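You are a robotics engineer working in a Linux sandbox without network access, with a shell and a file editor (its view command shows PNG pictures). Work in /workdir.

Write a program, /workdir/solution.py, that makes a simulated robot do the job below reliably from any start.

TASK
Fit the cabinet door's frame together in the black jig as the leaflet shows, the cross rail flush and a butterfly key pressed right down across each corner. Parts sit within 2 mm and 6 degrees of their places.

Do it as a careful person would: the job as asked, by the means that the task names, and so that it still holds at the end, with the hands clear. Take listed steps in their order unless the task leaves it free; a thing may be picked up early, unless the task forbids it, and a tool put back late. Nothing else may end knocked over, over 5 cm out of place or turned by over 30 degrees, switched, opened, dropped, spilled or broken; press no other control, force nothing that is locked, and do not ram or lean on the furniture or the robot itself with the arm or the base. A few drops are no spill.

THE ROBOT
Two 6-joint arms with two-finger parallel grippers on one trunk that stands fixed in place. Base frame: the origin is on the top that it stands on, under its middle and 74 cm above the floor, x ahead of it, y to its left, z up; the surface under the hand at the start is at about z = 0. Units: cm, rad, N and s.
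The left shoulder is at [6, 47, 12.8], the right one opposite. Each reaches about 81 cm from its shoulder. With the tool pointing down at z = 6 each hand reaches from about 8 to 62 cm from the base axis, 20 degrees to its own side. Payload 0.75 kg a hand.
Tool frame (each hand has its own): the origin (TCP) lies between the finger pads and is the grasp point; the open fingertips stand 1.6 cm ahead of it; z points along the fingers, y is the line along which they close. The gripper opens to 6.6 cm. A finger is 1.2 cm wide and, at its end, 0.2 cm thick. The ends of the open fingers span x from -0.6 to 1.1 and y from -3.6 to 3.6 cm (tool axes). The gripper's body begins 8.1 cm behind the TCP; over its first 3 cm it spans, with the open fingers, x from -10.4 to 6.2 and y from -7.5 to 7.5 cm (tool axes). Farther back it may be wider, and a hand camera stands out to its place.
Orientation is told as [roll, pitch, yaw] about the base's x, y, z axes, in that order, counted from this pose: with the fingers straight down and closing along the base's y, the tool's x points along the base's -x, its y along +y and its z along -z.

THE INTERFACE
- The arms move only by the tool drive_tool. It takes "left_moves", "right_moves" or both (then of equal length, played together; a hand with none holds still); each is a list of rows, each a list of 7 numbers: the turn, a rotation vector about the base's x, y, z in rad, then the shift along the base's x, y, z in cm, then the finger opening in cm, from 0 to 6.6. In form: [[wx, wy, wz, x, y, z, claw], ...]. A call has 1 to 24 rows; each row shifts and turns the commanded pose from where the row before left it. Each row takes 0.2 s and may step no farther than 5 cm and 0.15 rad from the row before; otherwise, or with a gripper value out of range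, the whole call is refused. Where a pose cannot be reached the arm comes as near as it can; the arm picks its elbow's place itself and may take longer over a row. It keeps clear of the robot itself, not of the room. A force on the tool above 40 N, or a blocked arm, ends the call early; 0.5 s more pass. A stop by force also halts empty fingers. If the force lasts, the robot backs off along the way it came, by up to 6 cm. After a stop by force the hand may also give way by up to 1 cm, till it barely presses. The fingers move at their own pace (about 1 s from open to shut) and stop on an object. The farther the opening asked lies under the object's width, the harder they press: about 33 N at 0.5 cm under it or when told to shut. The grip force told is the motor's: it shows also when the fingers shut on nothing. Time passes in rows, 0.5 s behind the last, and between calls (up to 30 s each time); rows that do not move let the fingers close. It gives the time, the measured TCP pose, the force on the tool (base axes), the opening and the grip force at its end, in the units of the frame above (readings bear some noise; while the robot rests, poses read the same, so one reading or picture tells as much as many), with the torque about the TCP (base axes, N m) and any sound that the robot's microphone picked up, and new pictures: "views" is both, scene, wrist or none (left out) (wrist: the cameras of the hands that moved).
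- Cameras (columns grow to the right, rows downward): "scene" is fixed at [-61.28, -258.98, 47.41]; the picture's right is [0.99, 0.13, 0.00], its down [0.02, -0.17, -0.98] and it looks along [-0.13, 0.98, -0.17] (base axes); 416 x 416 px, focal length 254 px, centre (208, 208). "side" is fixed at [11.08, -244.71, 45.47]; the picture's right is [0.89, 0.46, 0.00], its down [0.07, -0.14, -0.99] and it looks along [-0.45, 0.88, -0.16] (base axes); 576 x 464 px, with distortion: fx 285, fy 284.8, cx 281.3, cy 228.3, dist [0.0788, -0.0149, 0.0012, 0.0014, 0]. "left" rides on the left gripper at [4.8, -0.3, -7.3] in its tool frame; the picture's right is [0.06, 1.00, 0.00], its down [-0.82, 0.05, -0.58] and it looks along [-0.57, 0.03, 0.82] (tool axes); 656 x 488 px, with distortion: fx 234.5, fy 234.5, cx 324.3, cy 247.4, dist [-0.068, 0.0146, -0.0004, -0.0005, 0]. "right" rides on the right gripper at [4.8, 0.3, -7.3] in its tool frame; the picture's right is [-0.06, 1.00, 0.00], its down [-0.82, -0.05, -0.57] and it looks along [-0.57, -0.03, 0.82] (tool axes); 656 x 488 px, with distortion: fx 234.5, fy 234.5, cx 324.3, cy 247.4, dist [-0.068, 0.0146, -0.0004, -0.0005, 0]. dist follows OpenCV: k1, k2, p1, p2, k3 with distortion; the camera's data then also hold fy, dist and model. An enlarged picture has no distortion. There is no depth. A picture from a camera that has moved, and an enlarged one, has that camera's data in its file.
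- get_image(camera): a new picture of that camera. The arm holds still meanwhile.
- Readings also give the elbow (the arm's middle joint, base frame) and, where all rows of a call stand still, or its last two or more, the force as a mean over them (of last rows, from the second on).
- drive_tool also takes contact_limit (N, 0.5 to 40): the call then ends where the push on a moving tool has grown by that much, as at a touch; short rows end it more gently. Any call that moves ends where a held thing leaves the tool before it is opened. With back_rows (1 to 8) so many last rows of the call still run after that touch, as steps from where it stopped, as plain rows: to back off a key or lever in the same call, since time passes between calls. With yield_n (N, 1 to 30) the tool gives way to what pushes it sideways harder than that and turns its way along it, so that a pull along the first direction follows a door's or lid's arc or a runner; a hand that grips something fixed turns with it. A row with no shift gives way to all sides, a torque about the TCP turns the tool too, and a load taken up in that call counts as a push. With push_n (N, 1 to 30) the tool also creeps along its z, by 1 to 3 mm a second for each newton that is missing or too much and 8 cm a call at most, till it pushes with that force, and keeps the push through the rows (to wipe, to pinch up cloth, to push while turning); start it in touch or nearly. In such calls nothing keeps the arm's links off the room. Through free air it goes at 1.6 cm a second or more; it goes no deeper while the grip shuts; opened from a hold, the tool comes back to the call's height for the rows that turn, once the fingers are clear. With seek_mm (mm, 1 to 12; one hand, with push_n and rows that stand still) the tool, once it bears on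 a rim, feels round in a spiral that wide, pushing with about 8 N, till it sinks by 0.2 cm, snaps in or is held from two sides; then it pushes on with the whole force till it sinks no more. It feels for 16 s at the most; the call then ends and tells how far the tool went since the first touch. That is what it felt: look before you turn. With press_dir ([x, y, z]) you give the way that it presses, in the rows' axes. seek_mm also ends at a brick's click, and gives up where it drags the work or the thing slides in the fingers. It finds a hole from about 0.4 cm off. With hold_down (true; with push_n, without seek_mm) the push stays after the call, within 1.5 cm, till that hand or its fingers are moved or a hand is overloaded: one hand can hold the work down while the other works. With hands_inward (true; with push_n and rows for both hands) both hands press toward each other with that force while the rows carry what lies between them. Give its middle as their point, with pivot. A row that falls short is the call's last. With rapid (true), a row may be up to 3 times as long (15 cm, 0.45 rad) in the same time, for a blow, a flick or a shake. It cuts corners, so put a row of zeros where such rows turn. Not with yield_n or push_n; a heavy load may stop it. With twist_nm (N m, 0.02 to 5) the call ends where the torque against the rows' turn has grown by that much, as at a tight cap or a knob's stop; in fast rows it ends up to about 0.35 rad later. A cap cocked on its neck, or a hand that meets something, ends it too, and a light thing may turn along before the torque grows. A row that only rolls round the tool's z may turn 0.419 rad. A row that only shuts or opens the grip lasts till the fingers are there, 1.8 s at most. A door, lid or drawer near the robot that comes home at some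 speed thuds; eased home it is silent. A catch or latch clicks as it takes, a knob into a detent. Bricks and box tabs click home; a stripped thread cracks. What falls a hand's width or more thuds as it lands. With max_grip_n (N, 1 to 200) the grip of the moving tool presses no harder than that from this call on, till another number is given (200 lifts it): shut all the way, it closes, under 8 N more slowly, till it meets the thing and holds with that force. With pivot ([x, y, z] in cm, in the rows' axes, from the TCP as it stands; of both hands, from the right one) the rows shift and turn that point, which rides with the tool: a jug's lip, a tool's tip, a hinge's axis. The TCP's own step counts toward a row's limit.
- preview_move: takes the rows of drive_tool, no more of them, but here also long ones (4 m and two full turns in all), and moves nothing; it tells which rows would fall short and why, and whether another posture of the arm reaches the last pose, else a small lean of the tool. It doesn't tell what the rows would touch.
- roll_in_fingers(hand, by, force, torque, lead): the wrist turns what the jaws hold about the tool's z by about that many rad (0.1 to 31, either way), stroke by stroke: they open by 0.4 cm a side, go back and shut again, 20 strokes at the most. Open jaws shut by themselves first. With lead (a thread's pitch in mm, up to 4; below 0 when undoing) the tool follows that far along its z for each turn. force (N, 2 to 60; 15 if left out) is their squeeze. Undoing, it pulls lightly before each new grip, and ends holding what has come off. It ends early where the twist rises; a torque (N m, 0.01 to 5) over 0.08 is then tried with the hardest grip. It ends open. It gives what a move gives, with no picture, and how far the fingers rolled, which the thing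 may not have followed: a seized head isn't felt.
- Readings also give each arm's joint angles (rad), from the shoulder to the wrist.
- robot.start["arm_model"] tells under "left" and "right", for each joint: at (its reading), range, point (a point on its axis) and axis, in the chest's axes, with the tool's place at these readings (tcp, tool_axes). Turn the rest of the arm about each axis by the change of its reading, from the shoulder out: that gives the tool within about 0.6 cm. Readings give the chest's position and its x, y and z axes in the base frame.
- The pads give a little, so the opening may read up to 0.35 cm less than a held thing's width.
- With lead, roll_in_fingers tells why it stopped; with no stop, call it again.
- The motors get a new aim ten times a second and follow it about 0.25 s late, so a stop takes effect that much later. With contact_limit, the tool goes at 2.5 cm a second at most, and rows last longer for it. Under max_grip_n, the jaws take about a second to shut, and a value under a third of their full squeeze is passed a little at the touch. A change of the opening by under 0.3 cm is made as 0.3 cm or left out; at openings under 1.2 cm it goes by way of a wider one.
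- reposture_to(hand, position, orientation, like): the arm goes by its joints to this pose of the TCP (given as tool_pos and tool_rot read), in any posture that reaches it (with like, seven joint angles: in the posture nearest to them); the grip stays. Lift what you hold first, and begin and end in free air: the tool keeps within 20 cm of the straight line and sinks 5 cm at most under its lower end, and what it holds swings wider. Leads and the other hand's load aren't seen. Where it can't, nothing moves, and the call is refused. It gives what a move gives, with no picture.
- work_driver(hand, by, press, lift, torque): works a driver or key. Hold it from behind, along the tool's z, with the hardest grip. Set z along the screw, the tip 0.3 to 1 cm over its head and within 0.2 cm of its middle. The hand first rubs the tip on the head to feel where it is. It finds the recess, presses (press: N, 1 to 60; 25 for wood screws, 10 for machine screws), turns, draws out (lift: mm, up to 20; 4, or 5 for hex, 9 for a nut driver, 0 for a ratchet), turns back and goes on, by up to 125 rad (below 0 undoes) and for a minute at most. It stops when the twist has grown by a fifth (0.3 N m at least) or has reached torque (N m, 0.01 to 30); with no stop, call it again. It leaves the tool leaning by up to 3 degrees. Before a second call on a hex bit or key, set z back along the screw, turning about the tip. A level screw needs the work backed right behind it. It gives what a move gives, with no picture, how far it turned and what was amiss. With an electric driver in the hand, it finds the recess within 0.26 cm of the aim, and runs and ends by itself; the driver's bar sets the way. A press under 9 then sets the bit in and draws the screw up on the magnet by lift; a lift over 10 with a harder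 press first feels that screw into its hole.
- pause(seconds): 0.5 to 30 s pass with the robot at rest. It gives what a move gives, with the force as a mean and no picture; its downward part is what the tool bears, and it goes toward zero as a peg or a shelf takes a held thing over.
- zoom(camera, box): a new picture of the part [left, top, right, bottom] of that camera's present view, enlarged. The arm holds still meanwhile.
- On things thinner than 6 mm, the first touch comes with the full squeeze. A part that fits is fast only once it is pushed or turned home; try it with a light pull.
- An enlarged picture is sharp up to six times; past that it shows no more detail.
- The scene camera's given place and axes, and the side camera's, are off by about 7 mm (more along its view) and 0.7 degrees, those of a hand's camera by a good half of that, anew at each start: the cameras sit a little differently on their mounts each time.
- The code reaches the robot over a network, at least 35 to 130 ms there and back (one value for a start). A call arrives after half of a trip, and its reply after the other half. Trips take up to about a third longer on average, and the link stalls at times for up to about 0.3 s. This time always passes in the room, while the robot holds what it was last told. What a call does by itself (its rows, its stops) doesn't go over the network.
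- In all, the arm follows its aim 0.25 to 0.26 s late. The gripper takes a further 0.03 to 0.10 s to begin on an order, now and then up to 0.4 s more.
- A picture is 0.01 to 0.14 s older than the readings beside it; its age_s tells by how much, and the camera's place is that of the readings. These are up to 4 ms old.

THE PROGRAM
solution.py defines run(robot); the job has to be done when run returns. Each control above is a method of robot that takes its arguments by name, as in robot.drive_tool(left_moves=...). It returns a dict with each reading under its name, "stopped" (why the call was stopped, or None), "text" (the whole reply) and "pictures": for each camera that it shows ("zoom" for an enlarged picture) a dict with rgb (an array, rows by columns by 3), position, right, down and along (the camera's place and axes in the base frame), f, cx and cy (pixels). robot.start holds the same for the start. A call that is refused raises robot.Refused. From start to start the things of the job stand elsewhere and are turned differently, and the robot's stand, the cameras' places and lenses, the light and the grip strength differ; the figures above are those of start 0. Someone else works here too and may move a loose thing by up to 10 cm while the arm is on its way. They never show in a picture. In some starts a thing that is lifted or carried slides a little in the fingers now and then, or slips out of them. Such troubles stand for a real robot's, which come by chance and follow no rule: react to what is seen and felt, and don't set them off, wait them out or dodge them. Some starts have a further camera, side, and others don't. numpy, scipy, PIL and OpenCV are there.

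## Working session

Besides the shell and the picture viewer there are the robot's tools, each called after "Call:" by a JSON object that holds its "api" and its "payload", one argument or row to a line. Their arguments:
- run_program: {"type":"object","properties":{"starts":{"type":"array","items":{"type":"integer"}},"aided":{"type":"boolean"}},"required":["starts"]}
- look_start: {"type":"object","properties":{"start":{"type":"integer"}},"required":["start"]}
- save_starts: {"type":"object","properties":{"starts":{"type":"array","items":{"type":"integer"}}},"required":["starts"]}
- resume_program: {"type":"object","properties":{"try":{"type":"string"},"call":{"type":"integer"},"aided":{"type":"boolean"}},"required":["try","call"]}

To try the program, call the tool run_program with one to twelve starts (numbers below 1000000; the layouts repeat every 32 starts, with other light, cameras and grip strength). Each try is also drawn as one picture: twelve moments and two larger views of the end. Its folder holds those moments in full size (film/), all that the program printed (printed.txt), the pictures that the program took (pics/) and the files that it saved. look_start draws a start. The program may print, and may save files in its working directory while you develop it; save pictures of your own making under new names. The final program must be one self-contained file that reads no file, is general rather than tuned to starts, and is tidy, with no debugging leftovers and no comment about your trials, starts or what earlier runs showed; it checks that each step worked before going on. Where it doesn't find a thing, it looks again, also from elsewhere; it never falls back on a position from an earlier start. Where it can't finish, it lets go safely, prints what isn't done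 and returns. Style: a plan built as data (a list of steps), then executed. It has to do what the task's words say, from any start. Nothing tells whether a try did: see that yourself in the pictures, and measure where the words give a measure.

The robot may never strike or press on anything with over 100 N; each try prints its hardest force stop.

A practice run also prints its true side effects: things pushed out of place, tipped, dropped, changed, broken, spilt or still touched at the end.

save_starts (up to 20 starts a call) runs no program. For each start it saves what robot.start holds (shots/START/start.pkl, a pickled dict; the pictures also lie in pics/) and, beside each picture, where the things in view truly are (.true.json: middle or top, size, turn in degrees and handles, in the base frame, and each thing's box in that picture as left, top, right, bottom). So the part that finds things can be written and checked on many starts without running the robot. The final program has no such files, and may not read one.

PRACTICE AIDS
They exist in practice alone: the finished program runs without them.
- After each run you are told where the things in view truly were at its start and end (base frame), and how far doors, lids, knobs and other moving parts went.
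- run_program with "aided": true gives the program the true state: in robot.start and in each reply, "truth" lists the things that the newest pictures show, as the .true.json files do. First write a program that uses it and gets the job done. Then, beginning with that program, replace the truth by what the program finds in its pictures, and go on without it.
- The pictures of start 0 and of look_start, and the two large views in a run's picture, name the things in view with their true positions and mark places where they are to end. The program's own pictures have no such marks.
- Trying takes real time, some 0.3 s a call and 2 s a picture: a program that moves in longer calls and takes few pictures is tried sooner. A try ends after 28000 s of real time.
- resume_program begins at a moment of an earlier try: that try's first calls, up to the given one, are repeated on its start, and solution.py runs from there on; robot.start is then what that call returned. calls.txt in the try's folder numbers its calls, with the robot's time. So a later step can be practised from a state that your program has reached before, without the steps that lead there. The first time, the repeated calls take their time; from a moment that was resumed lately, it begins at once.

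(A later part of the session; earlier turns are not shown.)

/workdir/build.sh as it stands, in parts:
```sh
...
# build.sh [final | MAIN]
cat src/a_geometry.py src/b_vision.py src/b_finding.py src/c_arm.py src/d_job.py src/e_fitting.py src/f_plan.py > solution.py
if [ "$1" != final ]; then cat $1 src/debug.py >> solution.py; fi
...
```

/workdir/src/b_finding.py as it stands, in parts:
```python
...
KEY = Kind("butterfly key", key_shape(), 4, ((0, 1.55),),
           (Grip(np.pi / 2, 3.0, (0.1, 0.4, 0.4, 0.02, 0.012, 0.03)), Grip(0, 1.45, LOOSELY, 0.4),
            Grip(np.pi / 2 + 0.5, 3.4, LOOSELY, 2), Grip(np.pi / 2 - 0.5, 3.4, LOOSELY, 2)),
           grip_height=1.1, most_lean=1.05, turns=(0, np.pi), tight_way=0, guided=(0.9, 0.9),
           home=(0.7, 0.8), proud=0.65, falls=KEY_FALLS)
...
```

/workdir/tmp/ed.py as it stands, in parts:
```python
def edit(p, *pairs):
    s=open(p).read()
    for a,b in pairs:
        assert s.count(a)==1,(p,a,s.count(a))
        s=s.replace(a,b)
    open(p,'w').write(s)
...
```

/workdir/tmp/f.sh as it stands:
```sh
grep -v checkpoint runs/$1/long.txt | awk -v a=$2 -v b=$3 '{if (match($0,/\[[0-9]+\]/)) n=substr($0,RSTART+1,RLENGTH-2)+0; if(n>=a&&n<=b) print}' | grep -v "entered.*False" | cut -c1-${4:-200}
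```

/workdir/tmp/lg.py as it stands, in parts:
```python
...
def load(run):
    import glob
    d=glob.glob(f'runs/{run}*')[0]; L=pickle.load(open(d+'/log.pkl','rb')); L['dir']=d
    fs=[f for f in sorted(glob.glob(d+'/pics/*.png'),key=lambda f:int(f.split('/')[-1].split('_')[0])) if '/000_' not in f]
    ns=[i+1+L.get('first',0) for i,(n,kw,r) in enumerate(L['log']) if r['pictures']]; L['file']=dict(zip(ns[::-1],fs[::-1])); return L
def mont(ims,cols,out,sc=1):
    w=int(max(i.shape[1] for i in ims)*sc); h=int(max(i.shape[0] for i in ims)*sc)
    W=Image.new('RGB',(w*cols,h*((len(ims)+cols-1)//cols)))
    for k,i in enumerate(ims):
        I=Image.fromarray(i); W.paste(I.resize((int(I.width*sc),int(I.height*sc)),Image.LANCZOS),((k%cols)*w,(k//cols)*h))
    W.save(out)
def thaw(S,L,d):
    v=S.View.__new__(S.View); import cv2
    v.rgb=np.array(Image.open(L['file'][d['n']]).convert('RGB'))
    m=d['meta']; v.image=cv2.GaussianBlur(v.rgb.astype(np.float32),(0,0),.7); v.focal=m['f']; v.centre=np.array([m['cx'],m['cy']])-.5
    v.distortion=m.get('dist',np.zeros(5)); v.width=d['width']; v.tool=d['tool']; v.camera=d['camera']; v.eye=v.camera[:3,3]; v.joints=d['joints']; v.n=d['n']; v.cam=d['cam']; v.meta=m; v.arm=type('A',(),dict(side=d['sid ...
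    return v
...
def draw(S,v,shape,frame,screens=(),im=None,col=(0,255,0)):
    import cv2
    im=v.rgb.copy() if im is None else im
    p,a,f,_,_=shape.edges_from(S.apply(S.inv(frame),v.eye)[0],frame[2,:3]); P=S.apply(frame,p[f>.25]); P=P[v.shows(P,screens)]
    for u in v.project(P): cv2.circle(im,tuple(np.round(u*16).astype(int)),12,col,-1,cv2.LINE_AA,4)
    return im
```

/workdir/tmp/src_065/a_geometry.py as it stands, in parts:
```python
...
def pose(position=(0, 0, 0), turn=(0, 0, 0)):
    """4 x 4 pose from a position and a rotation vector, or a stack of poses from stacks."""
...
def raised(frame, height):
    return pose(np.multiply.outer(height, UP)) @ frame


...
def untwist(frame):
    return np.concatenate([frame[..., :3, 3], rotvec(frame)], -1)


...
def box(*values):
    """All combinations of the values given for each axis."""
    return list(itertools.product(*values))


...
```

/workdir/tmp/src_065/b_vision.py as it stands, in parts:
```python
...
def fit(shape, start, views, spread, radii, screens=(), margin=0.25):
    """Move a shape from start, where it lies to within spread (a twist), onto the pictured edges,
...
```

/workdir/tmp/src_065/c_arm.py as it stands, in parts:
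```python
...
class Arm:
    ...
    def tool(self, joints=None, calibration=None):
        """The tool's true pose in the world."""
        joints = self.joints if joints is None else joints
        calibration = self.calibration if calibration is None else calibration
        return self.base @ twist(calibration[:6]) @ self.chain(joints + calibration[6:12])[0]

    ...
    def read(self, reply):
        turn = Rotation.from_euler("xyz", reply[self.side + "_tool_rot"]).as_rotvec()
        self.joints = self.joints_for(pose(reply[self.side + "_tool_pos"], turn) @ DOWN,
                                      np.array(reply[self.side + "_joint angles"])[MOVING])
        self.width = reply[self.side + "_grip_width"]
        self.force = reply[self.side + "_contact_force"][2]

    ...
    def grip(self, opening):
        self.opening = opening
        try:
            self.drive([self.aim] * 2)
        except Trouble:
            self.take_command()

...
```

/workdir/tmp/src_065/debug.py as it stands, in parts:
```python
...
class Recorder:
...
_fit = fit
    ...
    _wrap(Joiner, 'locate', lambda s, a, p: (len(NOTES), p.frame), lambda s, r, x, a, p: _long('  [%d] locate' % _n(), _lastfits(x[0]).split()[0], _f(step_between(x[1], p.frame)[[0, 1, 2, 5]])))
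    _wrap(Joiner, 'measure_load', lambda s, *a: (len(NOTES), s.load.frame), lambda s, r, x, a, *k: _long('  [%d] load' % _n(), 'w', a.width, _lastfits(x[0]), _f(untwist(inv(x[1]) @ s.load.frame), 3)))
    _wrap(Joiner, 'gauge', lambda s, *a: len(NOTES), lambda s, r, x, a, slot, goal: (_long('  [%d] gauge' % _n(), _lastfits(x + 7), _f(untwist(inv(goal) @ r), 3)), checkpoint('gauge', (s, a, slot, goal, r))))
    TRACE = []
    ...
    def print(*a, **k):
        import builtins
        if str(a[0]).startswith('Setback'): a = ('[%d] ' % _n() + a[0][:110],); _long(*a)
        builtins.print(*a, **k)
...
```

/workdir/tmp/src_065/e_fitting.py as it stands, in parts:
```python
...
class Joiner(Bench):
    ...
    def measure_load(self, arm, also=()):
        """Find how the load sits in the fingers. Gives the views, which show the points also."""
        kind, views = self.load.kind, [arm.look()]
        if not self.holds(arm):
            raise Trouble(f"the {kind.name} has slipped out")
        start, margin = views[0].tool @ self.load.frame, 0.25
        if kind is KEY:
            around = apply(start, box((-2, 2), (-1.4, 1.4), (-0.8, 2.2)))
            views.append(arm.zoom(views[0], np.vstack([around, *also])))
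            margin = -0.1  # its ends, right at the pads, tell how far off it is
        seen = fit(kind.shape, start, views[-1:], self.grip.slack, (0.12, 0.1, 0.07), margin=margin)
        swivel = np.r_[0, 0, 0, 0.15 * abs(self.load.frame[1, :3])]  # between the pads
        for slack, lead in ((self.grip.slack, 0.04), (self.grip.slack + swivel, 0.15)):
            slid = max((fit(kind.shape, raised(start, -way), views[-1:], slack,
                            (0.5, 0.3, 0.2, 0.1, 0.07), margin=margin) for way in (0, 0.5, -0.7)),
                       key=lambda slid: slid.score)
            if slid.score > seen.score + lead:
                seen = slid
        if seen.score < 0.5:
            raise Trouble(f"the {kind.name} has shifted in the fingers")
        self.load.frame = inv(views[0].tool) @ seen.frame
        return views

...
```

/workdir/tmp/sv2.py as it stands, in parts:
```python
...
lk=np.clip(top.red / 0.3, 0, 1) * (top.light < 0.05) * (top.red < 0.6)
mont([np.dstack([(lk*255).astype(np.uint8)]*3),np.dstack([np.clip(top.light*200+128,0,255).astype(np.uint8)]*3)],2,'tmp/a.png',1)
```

```bash
cd /workdir && cat tmp/lg.py && cat > tmp/ml.py <<'E'
import sys,glob,itertools; sys.path[:0]=['tmp']
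from lg import *; import solution as S
from multiprocessing import Pool
def measure(shape,start,v,slack,margin,turns):
    held=S.inv(v.tool)@start
    seen=S._fit(shape,start,[v],slack,(0.12,0.1,0.07),margin=margin)
    sw=np.r_[0,0,0,0.15*abs(held[1,:3])]
    for sl,lead,ts in ((slack,0.04,[0]),(slack+sw,0.15,turns)):
        slid=max((S._fit(shape,S.raised(v.tool@S.pose(turn=(0,t,0))@held,-w),[v],sl,(0.5,0.3,0.2,0.1,0.07),margin=margin) for t in ts for w in (0,0.5,-0.7)),key=lambda s:s.score)
        if slid.score>seen.score+lead: seen=slid
    return seen
def one(run):
    L=load(run); out=[]
    N=L['notes']
    for i,n in enumerate(N):
        if n[0]=='fit' and tuple(n[5])==(0.12,0.1,0.07):
            if max(m[8] for m in N[i:i+4])>0.86: continue
            kind=getattr(S,n[1]); v=thaw(S,L,n[3][0]); mg=-0.1 if kind is S.KEY else 0.25
            a=measure(kind.shape,n[2],v,np.array(n[4]),mg,[0]); b=measure(kind.shape,n[2],v,np.array(n[4]),mg,[0,0.3,-0.3])
            if abs(a.score-b.score)>1e-6 or a.score<0.65: print(run,n[3][0]['n'],n[1],'%.2f/%d -> %.2f/%d'%(a.score,a.count,b.score,b.count),S.untwist(S.inv(n[2])@a.frame).round(2),S.untwist(S.inv(n[2])@b.frame).round(2),flush=True)
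            out.append(1)
    return len(out)
if __name__=='__main__':
    runs=['066_start192','057_start64']+[d[5:] for d in sorted(glob.glob('runs/06[3456]*')) if '192' not in d]
    print(sum(Pool(2).map(one,runs,1)))
E
time python tmp/ml.py
```

```text
import pickle,sys,numpy as np
sys.path.insert(0,'.')
from PIL import Image
np.set_printoptions(precision=3,suppress=True,linewidth=200)
def load(run):
    import glob
    d=glob.glob(f'runs/{run}*')[0]; L=pickle.load(open(d+'/log.pkl','rb')); L['dir']=d
    fs=[f for f in sorted(glob.glob(d+'/pics/*.png'),key=lambda f:int(f.split('/')[-1].split('_')[0])) if '/000_' not in f]
    ns=[i+1+L.get('first',0) for i,(n,kw,r) in enumerate(L['log']) if r['pictures']]; L['file']=dict(zip(ns[::-1],fs[::-1])); return L
def mont(ims,cols,out,sc=1):
    w=int(max(i.shape[1] for i in ims)*sc); h=int(max(i.shape[0] for i in ims)*sc)
    W=Image.new('RGB',(w*cols,h*((len(ims)+cols-1)//cols)))
    for k,i in enumerate(ims):
        I=Image.fromarray(i); W.paste(I.resize((int(I.width*sc),int(I.height*sc)),Image.LANCZOS),((k%cols)*w,(k//cols)*h))
    W.save(out)
def thaw(S,L,d):
    v=S.View.__new__(S.View); import cv2
    v.rgb=np.array(Image.open(L['file'][d['n']]).convert('RGB'))
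    m=d['meta']; v.image=cv2.GaussianBlur(v.rgb.astype(np.float32),(0,0),.7); v.focal=m['f']; v.centre=np.array([m['cx'],m['cy']])-.5
    v.distortion=m.get('dist',np.zeros(5)); v.width=d['width']; v.tool=d['tool']; v.camera=d['camera']; v.eye=v.camera[:3,3]; v.joints=d['joints']; v.n=d['n']; v.cam=d['cam']; v.meta=m; v.arm=type('A',(),dict(side=d['side']))
    return v
def truths(L):
    th={}
    for r in [L['start']]+[r for _,_,r in L['log']]:
        t=r.get('truth')
        if not t: continue
        for x in (t['things'] if isinstance(t,dict) and 'things' in t else t): th[(x['name'],tuple(x['centre']))]=x
    return list(th.values())
def draw(S,v,shape,frame,screens=(),im=None,col=(0,255,0)):
    import cv2
    im=v.rgb.copy() if im is None else im
    p,a,f,_,_=shape.edges_from(S.apply(S.inv(frame),v.eye)[0],frame[2,:3]); P=S.apply(frame,p[f>.25]); P=P[v.shows(P,screens)]
    for u in v.project(P): cv2.circle(im,tuple(np.round(u*16).astype(int)),12,col,-1,cv2.LINE_AA,4)
    return im
066_start192 241 SIDE 0.60/133 -> 0.90/164 [-1.32  0.01 -0.6   0.   -0.36 -0.  ] [ 0.39  0.03  0.16 -0.   -0.39  0.01]
066_start192 244 SIDE 0.54/129 -> 0.83/163 [-0.17  0.02  0.02  0.   -0.02  0.01] [ 1.87  0.04  0.1  -0.   -0.04  0.01]
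066_start192 277 SIDE 0.56/124 -> 0.79/155 [-0.41 -0.01  0.34  0.   -0.1  -0.  ] [ 1.75 -0.01  0.57  0.01 -0.11  0.  ]
066_start192 327 SIDE 0.35/110 -> 0.35/110 [-0.41 -0.15  0.46  0.   -0.03  0.  ] [-0.41 -0.15  0.46  0.   -0.03  0.  ]
063_start160 261 SIDE 0.45/161 -> 0.85/159 [ 0.39  0.02 -0.71  0.   -0.23 -0.02] [ 0.35  0.15  0.09 -0.01 -0.38  0.01]
064_start142 205 SIDE 0.15/136 -> 0.15/136 [-0.02 -0.1   0.96  0.    0.03 -0.  ] [-0.02 -0.1   0.96  0.    0.03 -0.  ]
064_start171 94 RAIL 0.54/215 -> 0.95/222 [ 0.06  0.14 -0.55  0.01 -0.03 -0.02] [ 0.13  0.03 -0.86 -0.   -0.09 -0.  ]
064_start174 583 KEY 0.81/122 -> 0.97/60 [ 0.04 -0.14 -0.01 -0.01  0.    0.  ] [ 0.08  0.48 -0.04  0.3   0.   -0.  ]
065_start181 221 SIDE 0.62/137 -> 0.62/137 [ 0.03 -0.    0.   -0.    0.   -0.  ] [ 0.03 -0.    0.   -0.    0.   -0.  ]
274
real	0m46.204s
user	1m28.965s
sys	0m0.555s
```

```bash
cd /workdir && cat > tmp/ml2.py <<'E'
import sys,glob,itertools; sys.path[:0]=['tmp']
from ml import *
def measure2(shape,start,v,slack,margin):
    held=S.inv(v.tool)@start
    seen=S._fit(shape,start,[v],slack,(0.12,0.1,0.07),margin=margin)
    sw=np.r_[0,0,0,0.15*abs(held[1,:3])]
    for sl,lead,ts in ((slack,0.04,[0]),(slack+sw,0.15,(0,0.3,-0.3))):
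        fits=[S._fit(shape,S.raised(v.tool@S.pose(turn=(0,t,0))@held,-w),[v],sl,(0.5,0.3,0.2,0.1,0.07),margin=margin) for t in ts for w in (0,0.5,-0.7)]
        seen=max([seen,*(f for f in fits if f.score>seen.score+lead and f.count>0.7*seen.count)],key=lambda s:s.score)
    return seen
def one(run):
    L=load(run); out=[]
    N=L['notes']
    for i,n in enumerate(N):
        if n[0]=='fit' and tuple(n[5])==(0.12,0.1,0.07):
            if n[8]>0.95: continue
            kind=getattr(S,n[1]); v=thaw(S,L,n[3][0]); mg=-0.1 if kind is S.KEY else 0.25
            a=measure(kind.shape,n[2],v,np.array(n[4]),mg,[0]); b=measure2(kind.shape,n[2],v,np.array(n[4]),mg)
            if abs(a.score-b.score)>1e-6 or a.score<0.65: print(run,n[3][0]['n'],n[1],'%.2f/%d -> %.2f/%d'%(a.score,a.count,b.score,b.count),S.untwist(S.inv(n[2])@a.frame).round(2),S.untwist(S.inv(n[2])@b.frame).round(2),flush=True)
            out.append(1)
    return len(out)
if __name__=='__main__':
    runs=[d[5:] for d in sorted(glob.glob('runs/06[3456]*'))]
    print(sum(Pool(2).map(one,runs,1)))
E
time python tmp/ml2.py
```

```text
063_start160 261 SIDE 0.45/161 -> 0.85/159 [ 0.39  0.02 -0.71  0.   -0.23 -0.02] [ 0.35  0.15  0.09 -0.01 -0.38  0.01]
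064_start142 205 SIDE 0.15/136 -> 0.15/136 [-0.02 -0.1   0.96  0.    0.03 -0.  ] [-0.02 -0.1   0.96  0.    0.03 -0.  ]
064_start142 712 KEY 0.94/64 -> 0.55/107 [-0.1  -0.08  0.47 -0.   -0.03  0.01] [ 0.02 -0.03  0.53  0.02 -0.11 -0.  ]
064_start171 94 RAIL 0.54/215 -> 0.95/222 [ 0.06  0.14 -0.55  0.01 -0.03 -0.02] [ 0.13  0.03 -0.86 -0.   -0.09 -0.  ]
065_start181 221 SIDE 0.62/137 -> 0.62/137 [ 0.03 -0.    0.   -0.    0.   -0.  ] [ 0.03 -0.    0.   -0.    0.   -0.  ]
066_start192 241 SIDE 0.60/133 -> 0.90/164 [-1.32  0.01 -0.6   0.   -0.36 -0.  ] [ 0.39  0.03  0.16 -0.   -0.39  0.01]
066_start192 244 SIDE 0.54/129 -> 0.83/163 [-0.17  0.02  0.02  0.   -0.02  0.01] [ 1.87  0.04  0.1  -0.   -0.04  0.01]
066_start192 277 SIDE 0.56/124 -> 0.79/155 [-0.41 -0.01  0.34  0.   -0.1  -0.  ] [ 1.75 -0.01  0.57  0.01 -0.11  0.  ]
066_start192 327 SIDE 0.35/110 -> 0.35/110 [-0.41 -0.15  0.46  0.   -0.03  0.  ] [-0.41 -0.15  0.46  0.   -0.03  0.  ]
875
real	2m25.622s
user	4m44.193s
sys	0m1.079s
```

```bash
cd /workdir && sh tmp/f.sh 064_start142 700 760 220; sh tmp/f.sh 064_start174 575 610 220; cat > tmp/ml3.py <<'E'
import sys; sys.path[:0]=['tmp']
from ml2 import *
import cv2
ims=[]
for run,c in (('064_start142',712),('064_start174',583)):
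    L=load(run); n=[n for n in L['notes'] if n[0]=='fit' and tuple(n[5])==(0.12,0.1,0.07) and n[3][0]['n']==c][0]
    v=thaw(S,L,n[3][0]); sh=S.KEY.shape
    for f in (measure(sh,n[2],v,np.array(n[4]),-0.1,[0]),measure(sh,n[2],v,np.array(n[4]),-0.1,[0,.3,-.3]),measure2(sh,n[2],v,np.array(n[4]),-0.1)):
        im=cv2.resize(draw(S,v,sh,f.frame),(640,480)); cv2.putText(im,'%.2f/%d'%(f.score,f.count),(5,22),0,.7,(255,255,0),2); ims.append(im)
mont(ims,3,'tmp/a.png',0.9)
E
python tmp/ml3.py
```

```text
  [701] locate K0.91/70 0.03 -0.02 -0.07 0.02
  [712] load w 1.2 K0.31/108 K0.94/64 K0.92/64 K0.94/64 K0.94/64 K0.91/64 K0.95/64 -0.104 -0.079 0.474 -0.005 -0.032 0.007
  [717] load w 1.2 K0.94/64 K0.94/64 K0.94/64 K0.97/64 K0.94/64 K0.94/64 K0.94/64 -0.007 -0.044 -0.012 -0.021 -0.006 0.004
  [730] settle True n 11 wig 0 0.4,0.3,13.8(0) 0.0,-0.9,8.8(-0) 0.4,-0.5,8.7(0) -0.0,0.4,5.9(-1) -0.5,0.0,4.5(1) 0.5,-0.7,1.8(1) 0.5,0.0,0.2(2) 1.0,0.2,0.1(6) -11 5 -9 F -4 -0 14
[733] near right key right span 3.0 cost 0.0 lean 0.00 spot 0.0 
  [736] locate K0.97/122 0.08 0.14 -0.10 -0.01
  [742] locate K0.99/122 0.01 0.01 0.06 -0.01
  [750] load w 2.89 K0.46/122 K0.93/122 K0.92/122 K0.93/122 K0.93/122 K0.93/122 K0.93/122 -0.025 0.221 0.076 0.013 0.002 -0.001
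  [753] load w 2.89 K0.92/122 K0.96/122 K0.95/122 K0.92/122 K0.94/122 K0.95/122 K0.93/122 -0.003 0.005 -0.028 0.003 0.003 0.002
  [753] gauge J0.85/109 R0.92/98 S0.93/108 0.011 0.114 0.032 0.000 0.000 0.006
  [583] load w 2.87 K0.66/122 K0.80/122 K0.81/122 K0.81/122 K0.82/122 K0.82/122 K0.81/122 0.044 -0.141 -0.006 -0.012 0.002 0.002
  [587] load w 2.87 K0.92/122 K0.92/116 K0.91/116 K0.95/122 K0.91/116 K0.91/115 K0.95/122 -0.008 0.007 0.002 0.003 0.002 0.001
  [587] gauge J0.78/148 R0.96/112 S0.96/114 0.078 -0.107 0.029 0.000 0.000 0.015
  [596] settle True n 7 wig 0 -0.1,-0.9,13.6(0) -2.1,0.7,13.1(0) -0.4,-0.3,10.8(-1) -0.6,-0.3,10.6(-2) -0.4,-0.3,8.1(1) -1.0,-1.0,2.4(0) -1.7,-1.2,1.2(2) -5 6 -2 F -1 -1 4
  [600] entered butterfly key K0.94/70 K0.94/70 K0.94/70 -0.05 -0.00 0.21 0.04 -0.01 -0.01 True
```

View /workdir/tmp/a.png

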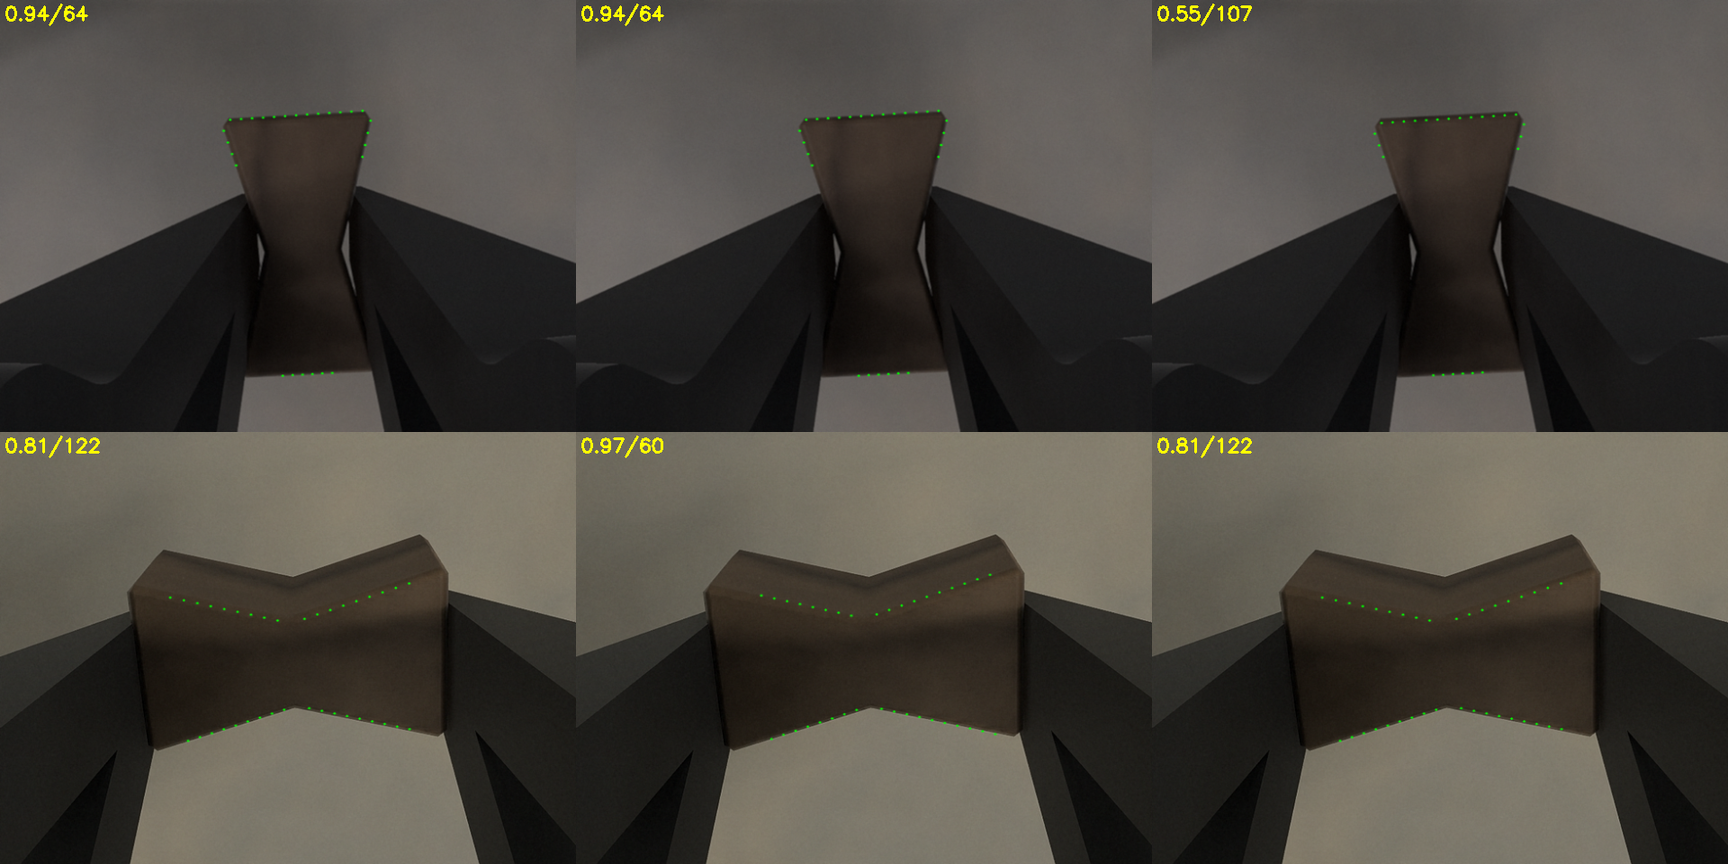

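```bash
cd /workdir && python - <<'E'
s=open('tmp/ml2.py').read()
s=s.replace("f.count>0.7*seen.count","f.evidence>seen.evidence")
open('tmp/ml2.py','w').write(s)
E
time python tmp/ml2.py
```

```text
063_start160 261 SIDE 0.45/161 -> 0.85/159 [ 0.39  0.02 -0.71  0.   -0.23 -0.02] [ 0.35  0.15  0.09 -0.01 -0.38  0.01]
064_start142 205 SIDE 0.15/136 -> 0.15/136 [-0.02 -0.1   0.96  0.    0.03 -0.  ] [-0.02 -0.1   0.96  0.    0.03 -0.  ]
064_start171 94 RAIL 0.54/215 -> 0.95/222 [ 0.06  0.14 -0.55  0.01 -0.03 -0.02] [ 0.13  0.03 -0.86 -0.   -0.09 -0.  ]
065_start181 221 SIDE 0.62/137 -> 0.62/137 [ 0.03 -0.    0.   -0.    0.   -0.  ] [ 0.03 -0.    0.   -0.    0.   -0.  ]
066_start192 241 SIDE 0.60/133 -> 0.90/164 [-1.32  0.01 -0.6   0.   -0.36 -0.  ] [ 0.39  0.03  0.16 -0.   -0.39  0.01]
066_start192 244 SIDE 0.54/129 -> 0.83/163 [-0.17  0.02  0.02  0.   -0.02  0.01] [ 1.87  0.04  0.1  -0.   -0.04  0.01]
066_start192 277 SIDE 0.56/124 -> 0.79/155 [-0.41 -0.01  0.34  0.   -0.1  -0.  ] [ 1.75 -0.01  0.57  0.01 -0.11  0.  ]
066_start192 327 SIDE 0.35/110 -> 0.35/110 [-0.41 -0.15  0.46  0.   -0.03  0.  ] [-0.41 -0.15  0.46  0.   -0.03  0.  ]
875
real	2m29.287s
user	4m52.812s
sys	0m1.189s
```

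```bash
cd /workdir && python - <<'E'
import sys; sys.path[:0]=['tmp']
from ed import *
edit('src/e_fitting.py',
("""        for slack, lead in ((self.grip.slack, 0.04), (self.grip.slack + swivel, 0.15)):
            slid = max((fit(kind.shape, raised(start, -way), views[-1:], slack,
                            (0.5, 0.3, 0.2, 0.1, 0.07), margin=margin) for way in (0, 0.5, -0.7)),
                       key=lambda slid: slid.score)
            if slid.score > seen.score + lead:
                seen = slid
""","""        for turns, slack, lead in (([0], self.grip.slack, 0.04),
                                   ([0, 0.3, -0.3], self.grip.slack + swivel, 0.15)):
            turned = views[0].tool @ pose(turn=box([0], turns, [0])) @ self.load.frame
            slid = [fit(kind.shape, raised(frame, -way), views[-1:], slack,
                        (0.5, 0.3, 0.2, 0.1, 0.07), margin=margin)
                    for frame in turned for way in (0, 0.5, -0.7)]
            seen = max((other for other in slid
                        if other.score > seen.score + lead and other.evidence > seen.evidence),
                       key=lambda other: other.score, default=seen)
"""))
E
./build.sh; sh tmp/f.sh 064_start142 185 290 220; python tmp/ov.py 064_start142 195 205 0.9 3
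```

```text
  [186] confirm near rail True R0.90/694 R0.91/694 R0.85/626 0.03 -0.01 0.02 0.018 -0.001 -0.002
[186] left side right span 4.0 cost 1.0 lean 0.00 spot 0.0 RELAY -20 5 -2
  [190] locate S1.00/208 -0.05 0.06 -0.00 0.00
  [196] locate S1.00/200 -0.02 0.02 0.01 0.00
[205] Setback in 'fit the left side': the short side has shifted in the fingers
  [206] STOPPED stopped (right hand): the held thing left the tool; the commanded pose is now the measured one
  [251] search short side -7 -25 4 cpu 18 -19.3 -14.8 -1.4 t0.02 | -11.5 -25.5 0.3 t3.12
[251] survey sscbbbb tall 2 cal [8, 10]
[251] TURN short side -2
  handover right cost 4.6 | lean 0.45 spot 3.0 | lean 0.45 spot 0.0 -7 4 29
  [254] locate S0.94/214 0.02 0.07 0.05 0.00
  [259] locate S0.94/214 -0.01 -0.02 -0.02 0.00
  [268] load w 3.91 S0.85/177 S0.85/177 S0.85/177 S0.85/177 S0.85/177 S0.85/177 S0.85/177 -0.096 0.064 0.026 0.005 -0.024 0.007
  [270] load w 3.91 S0.86/176 S0.86/176 S0.86/176 S0.61/176 S0.86/176 S0.86/176 S0.61/176 0.007 -0.009 -0.006 0.009 -0.002 -0.001
  [273] locate S0.97/227 0.11 0.12 0.05 0.00
  [275] locate S0.96/212 0.03 -0.04 -0.00 -0.00
  [282] load w 3.9 S0.79/156 S0.89/163 S0.72/150 S0.27/179 S0.89/163 S0.72/149 S0.31/179 -0.105 -0.126 -0.215 0.001 -0.001 -0.001
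```

View /workdir/tmp/a.png

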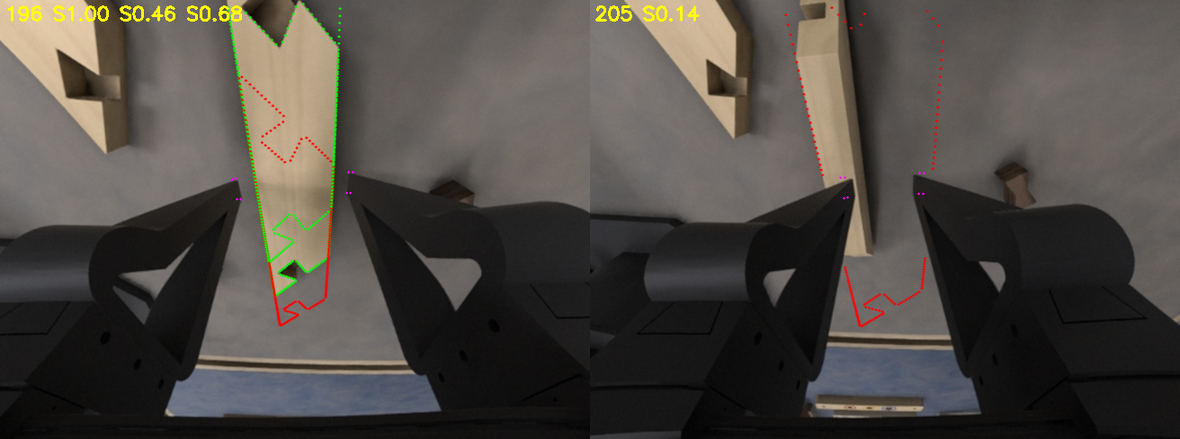

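```bash
cd /workdir && sed -i 's/_lastfits(x + 7)/_lastfits(x + 13)/' src/debug.py && sed -i "s/'w', a.width, _lastfits(x\[0\])/'w', a.width, ' '.join(_lastfits(x[0]).split()[:1] + sorted(_lastfits(x[0]).split())[-1:])/" src/debug.py && ./build.sh && echo ok
```

```text
ok
```

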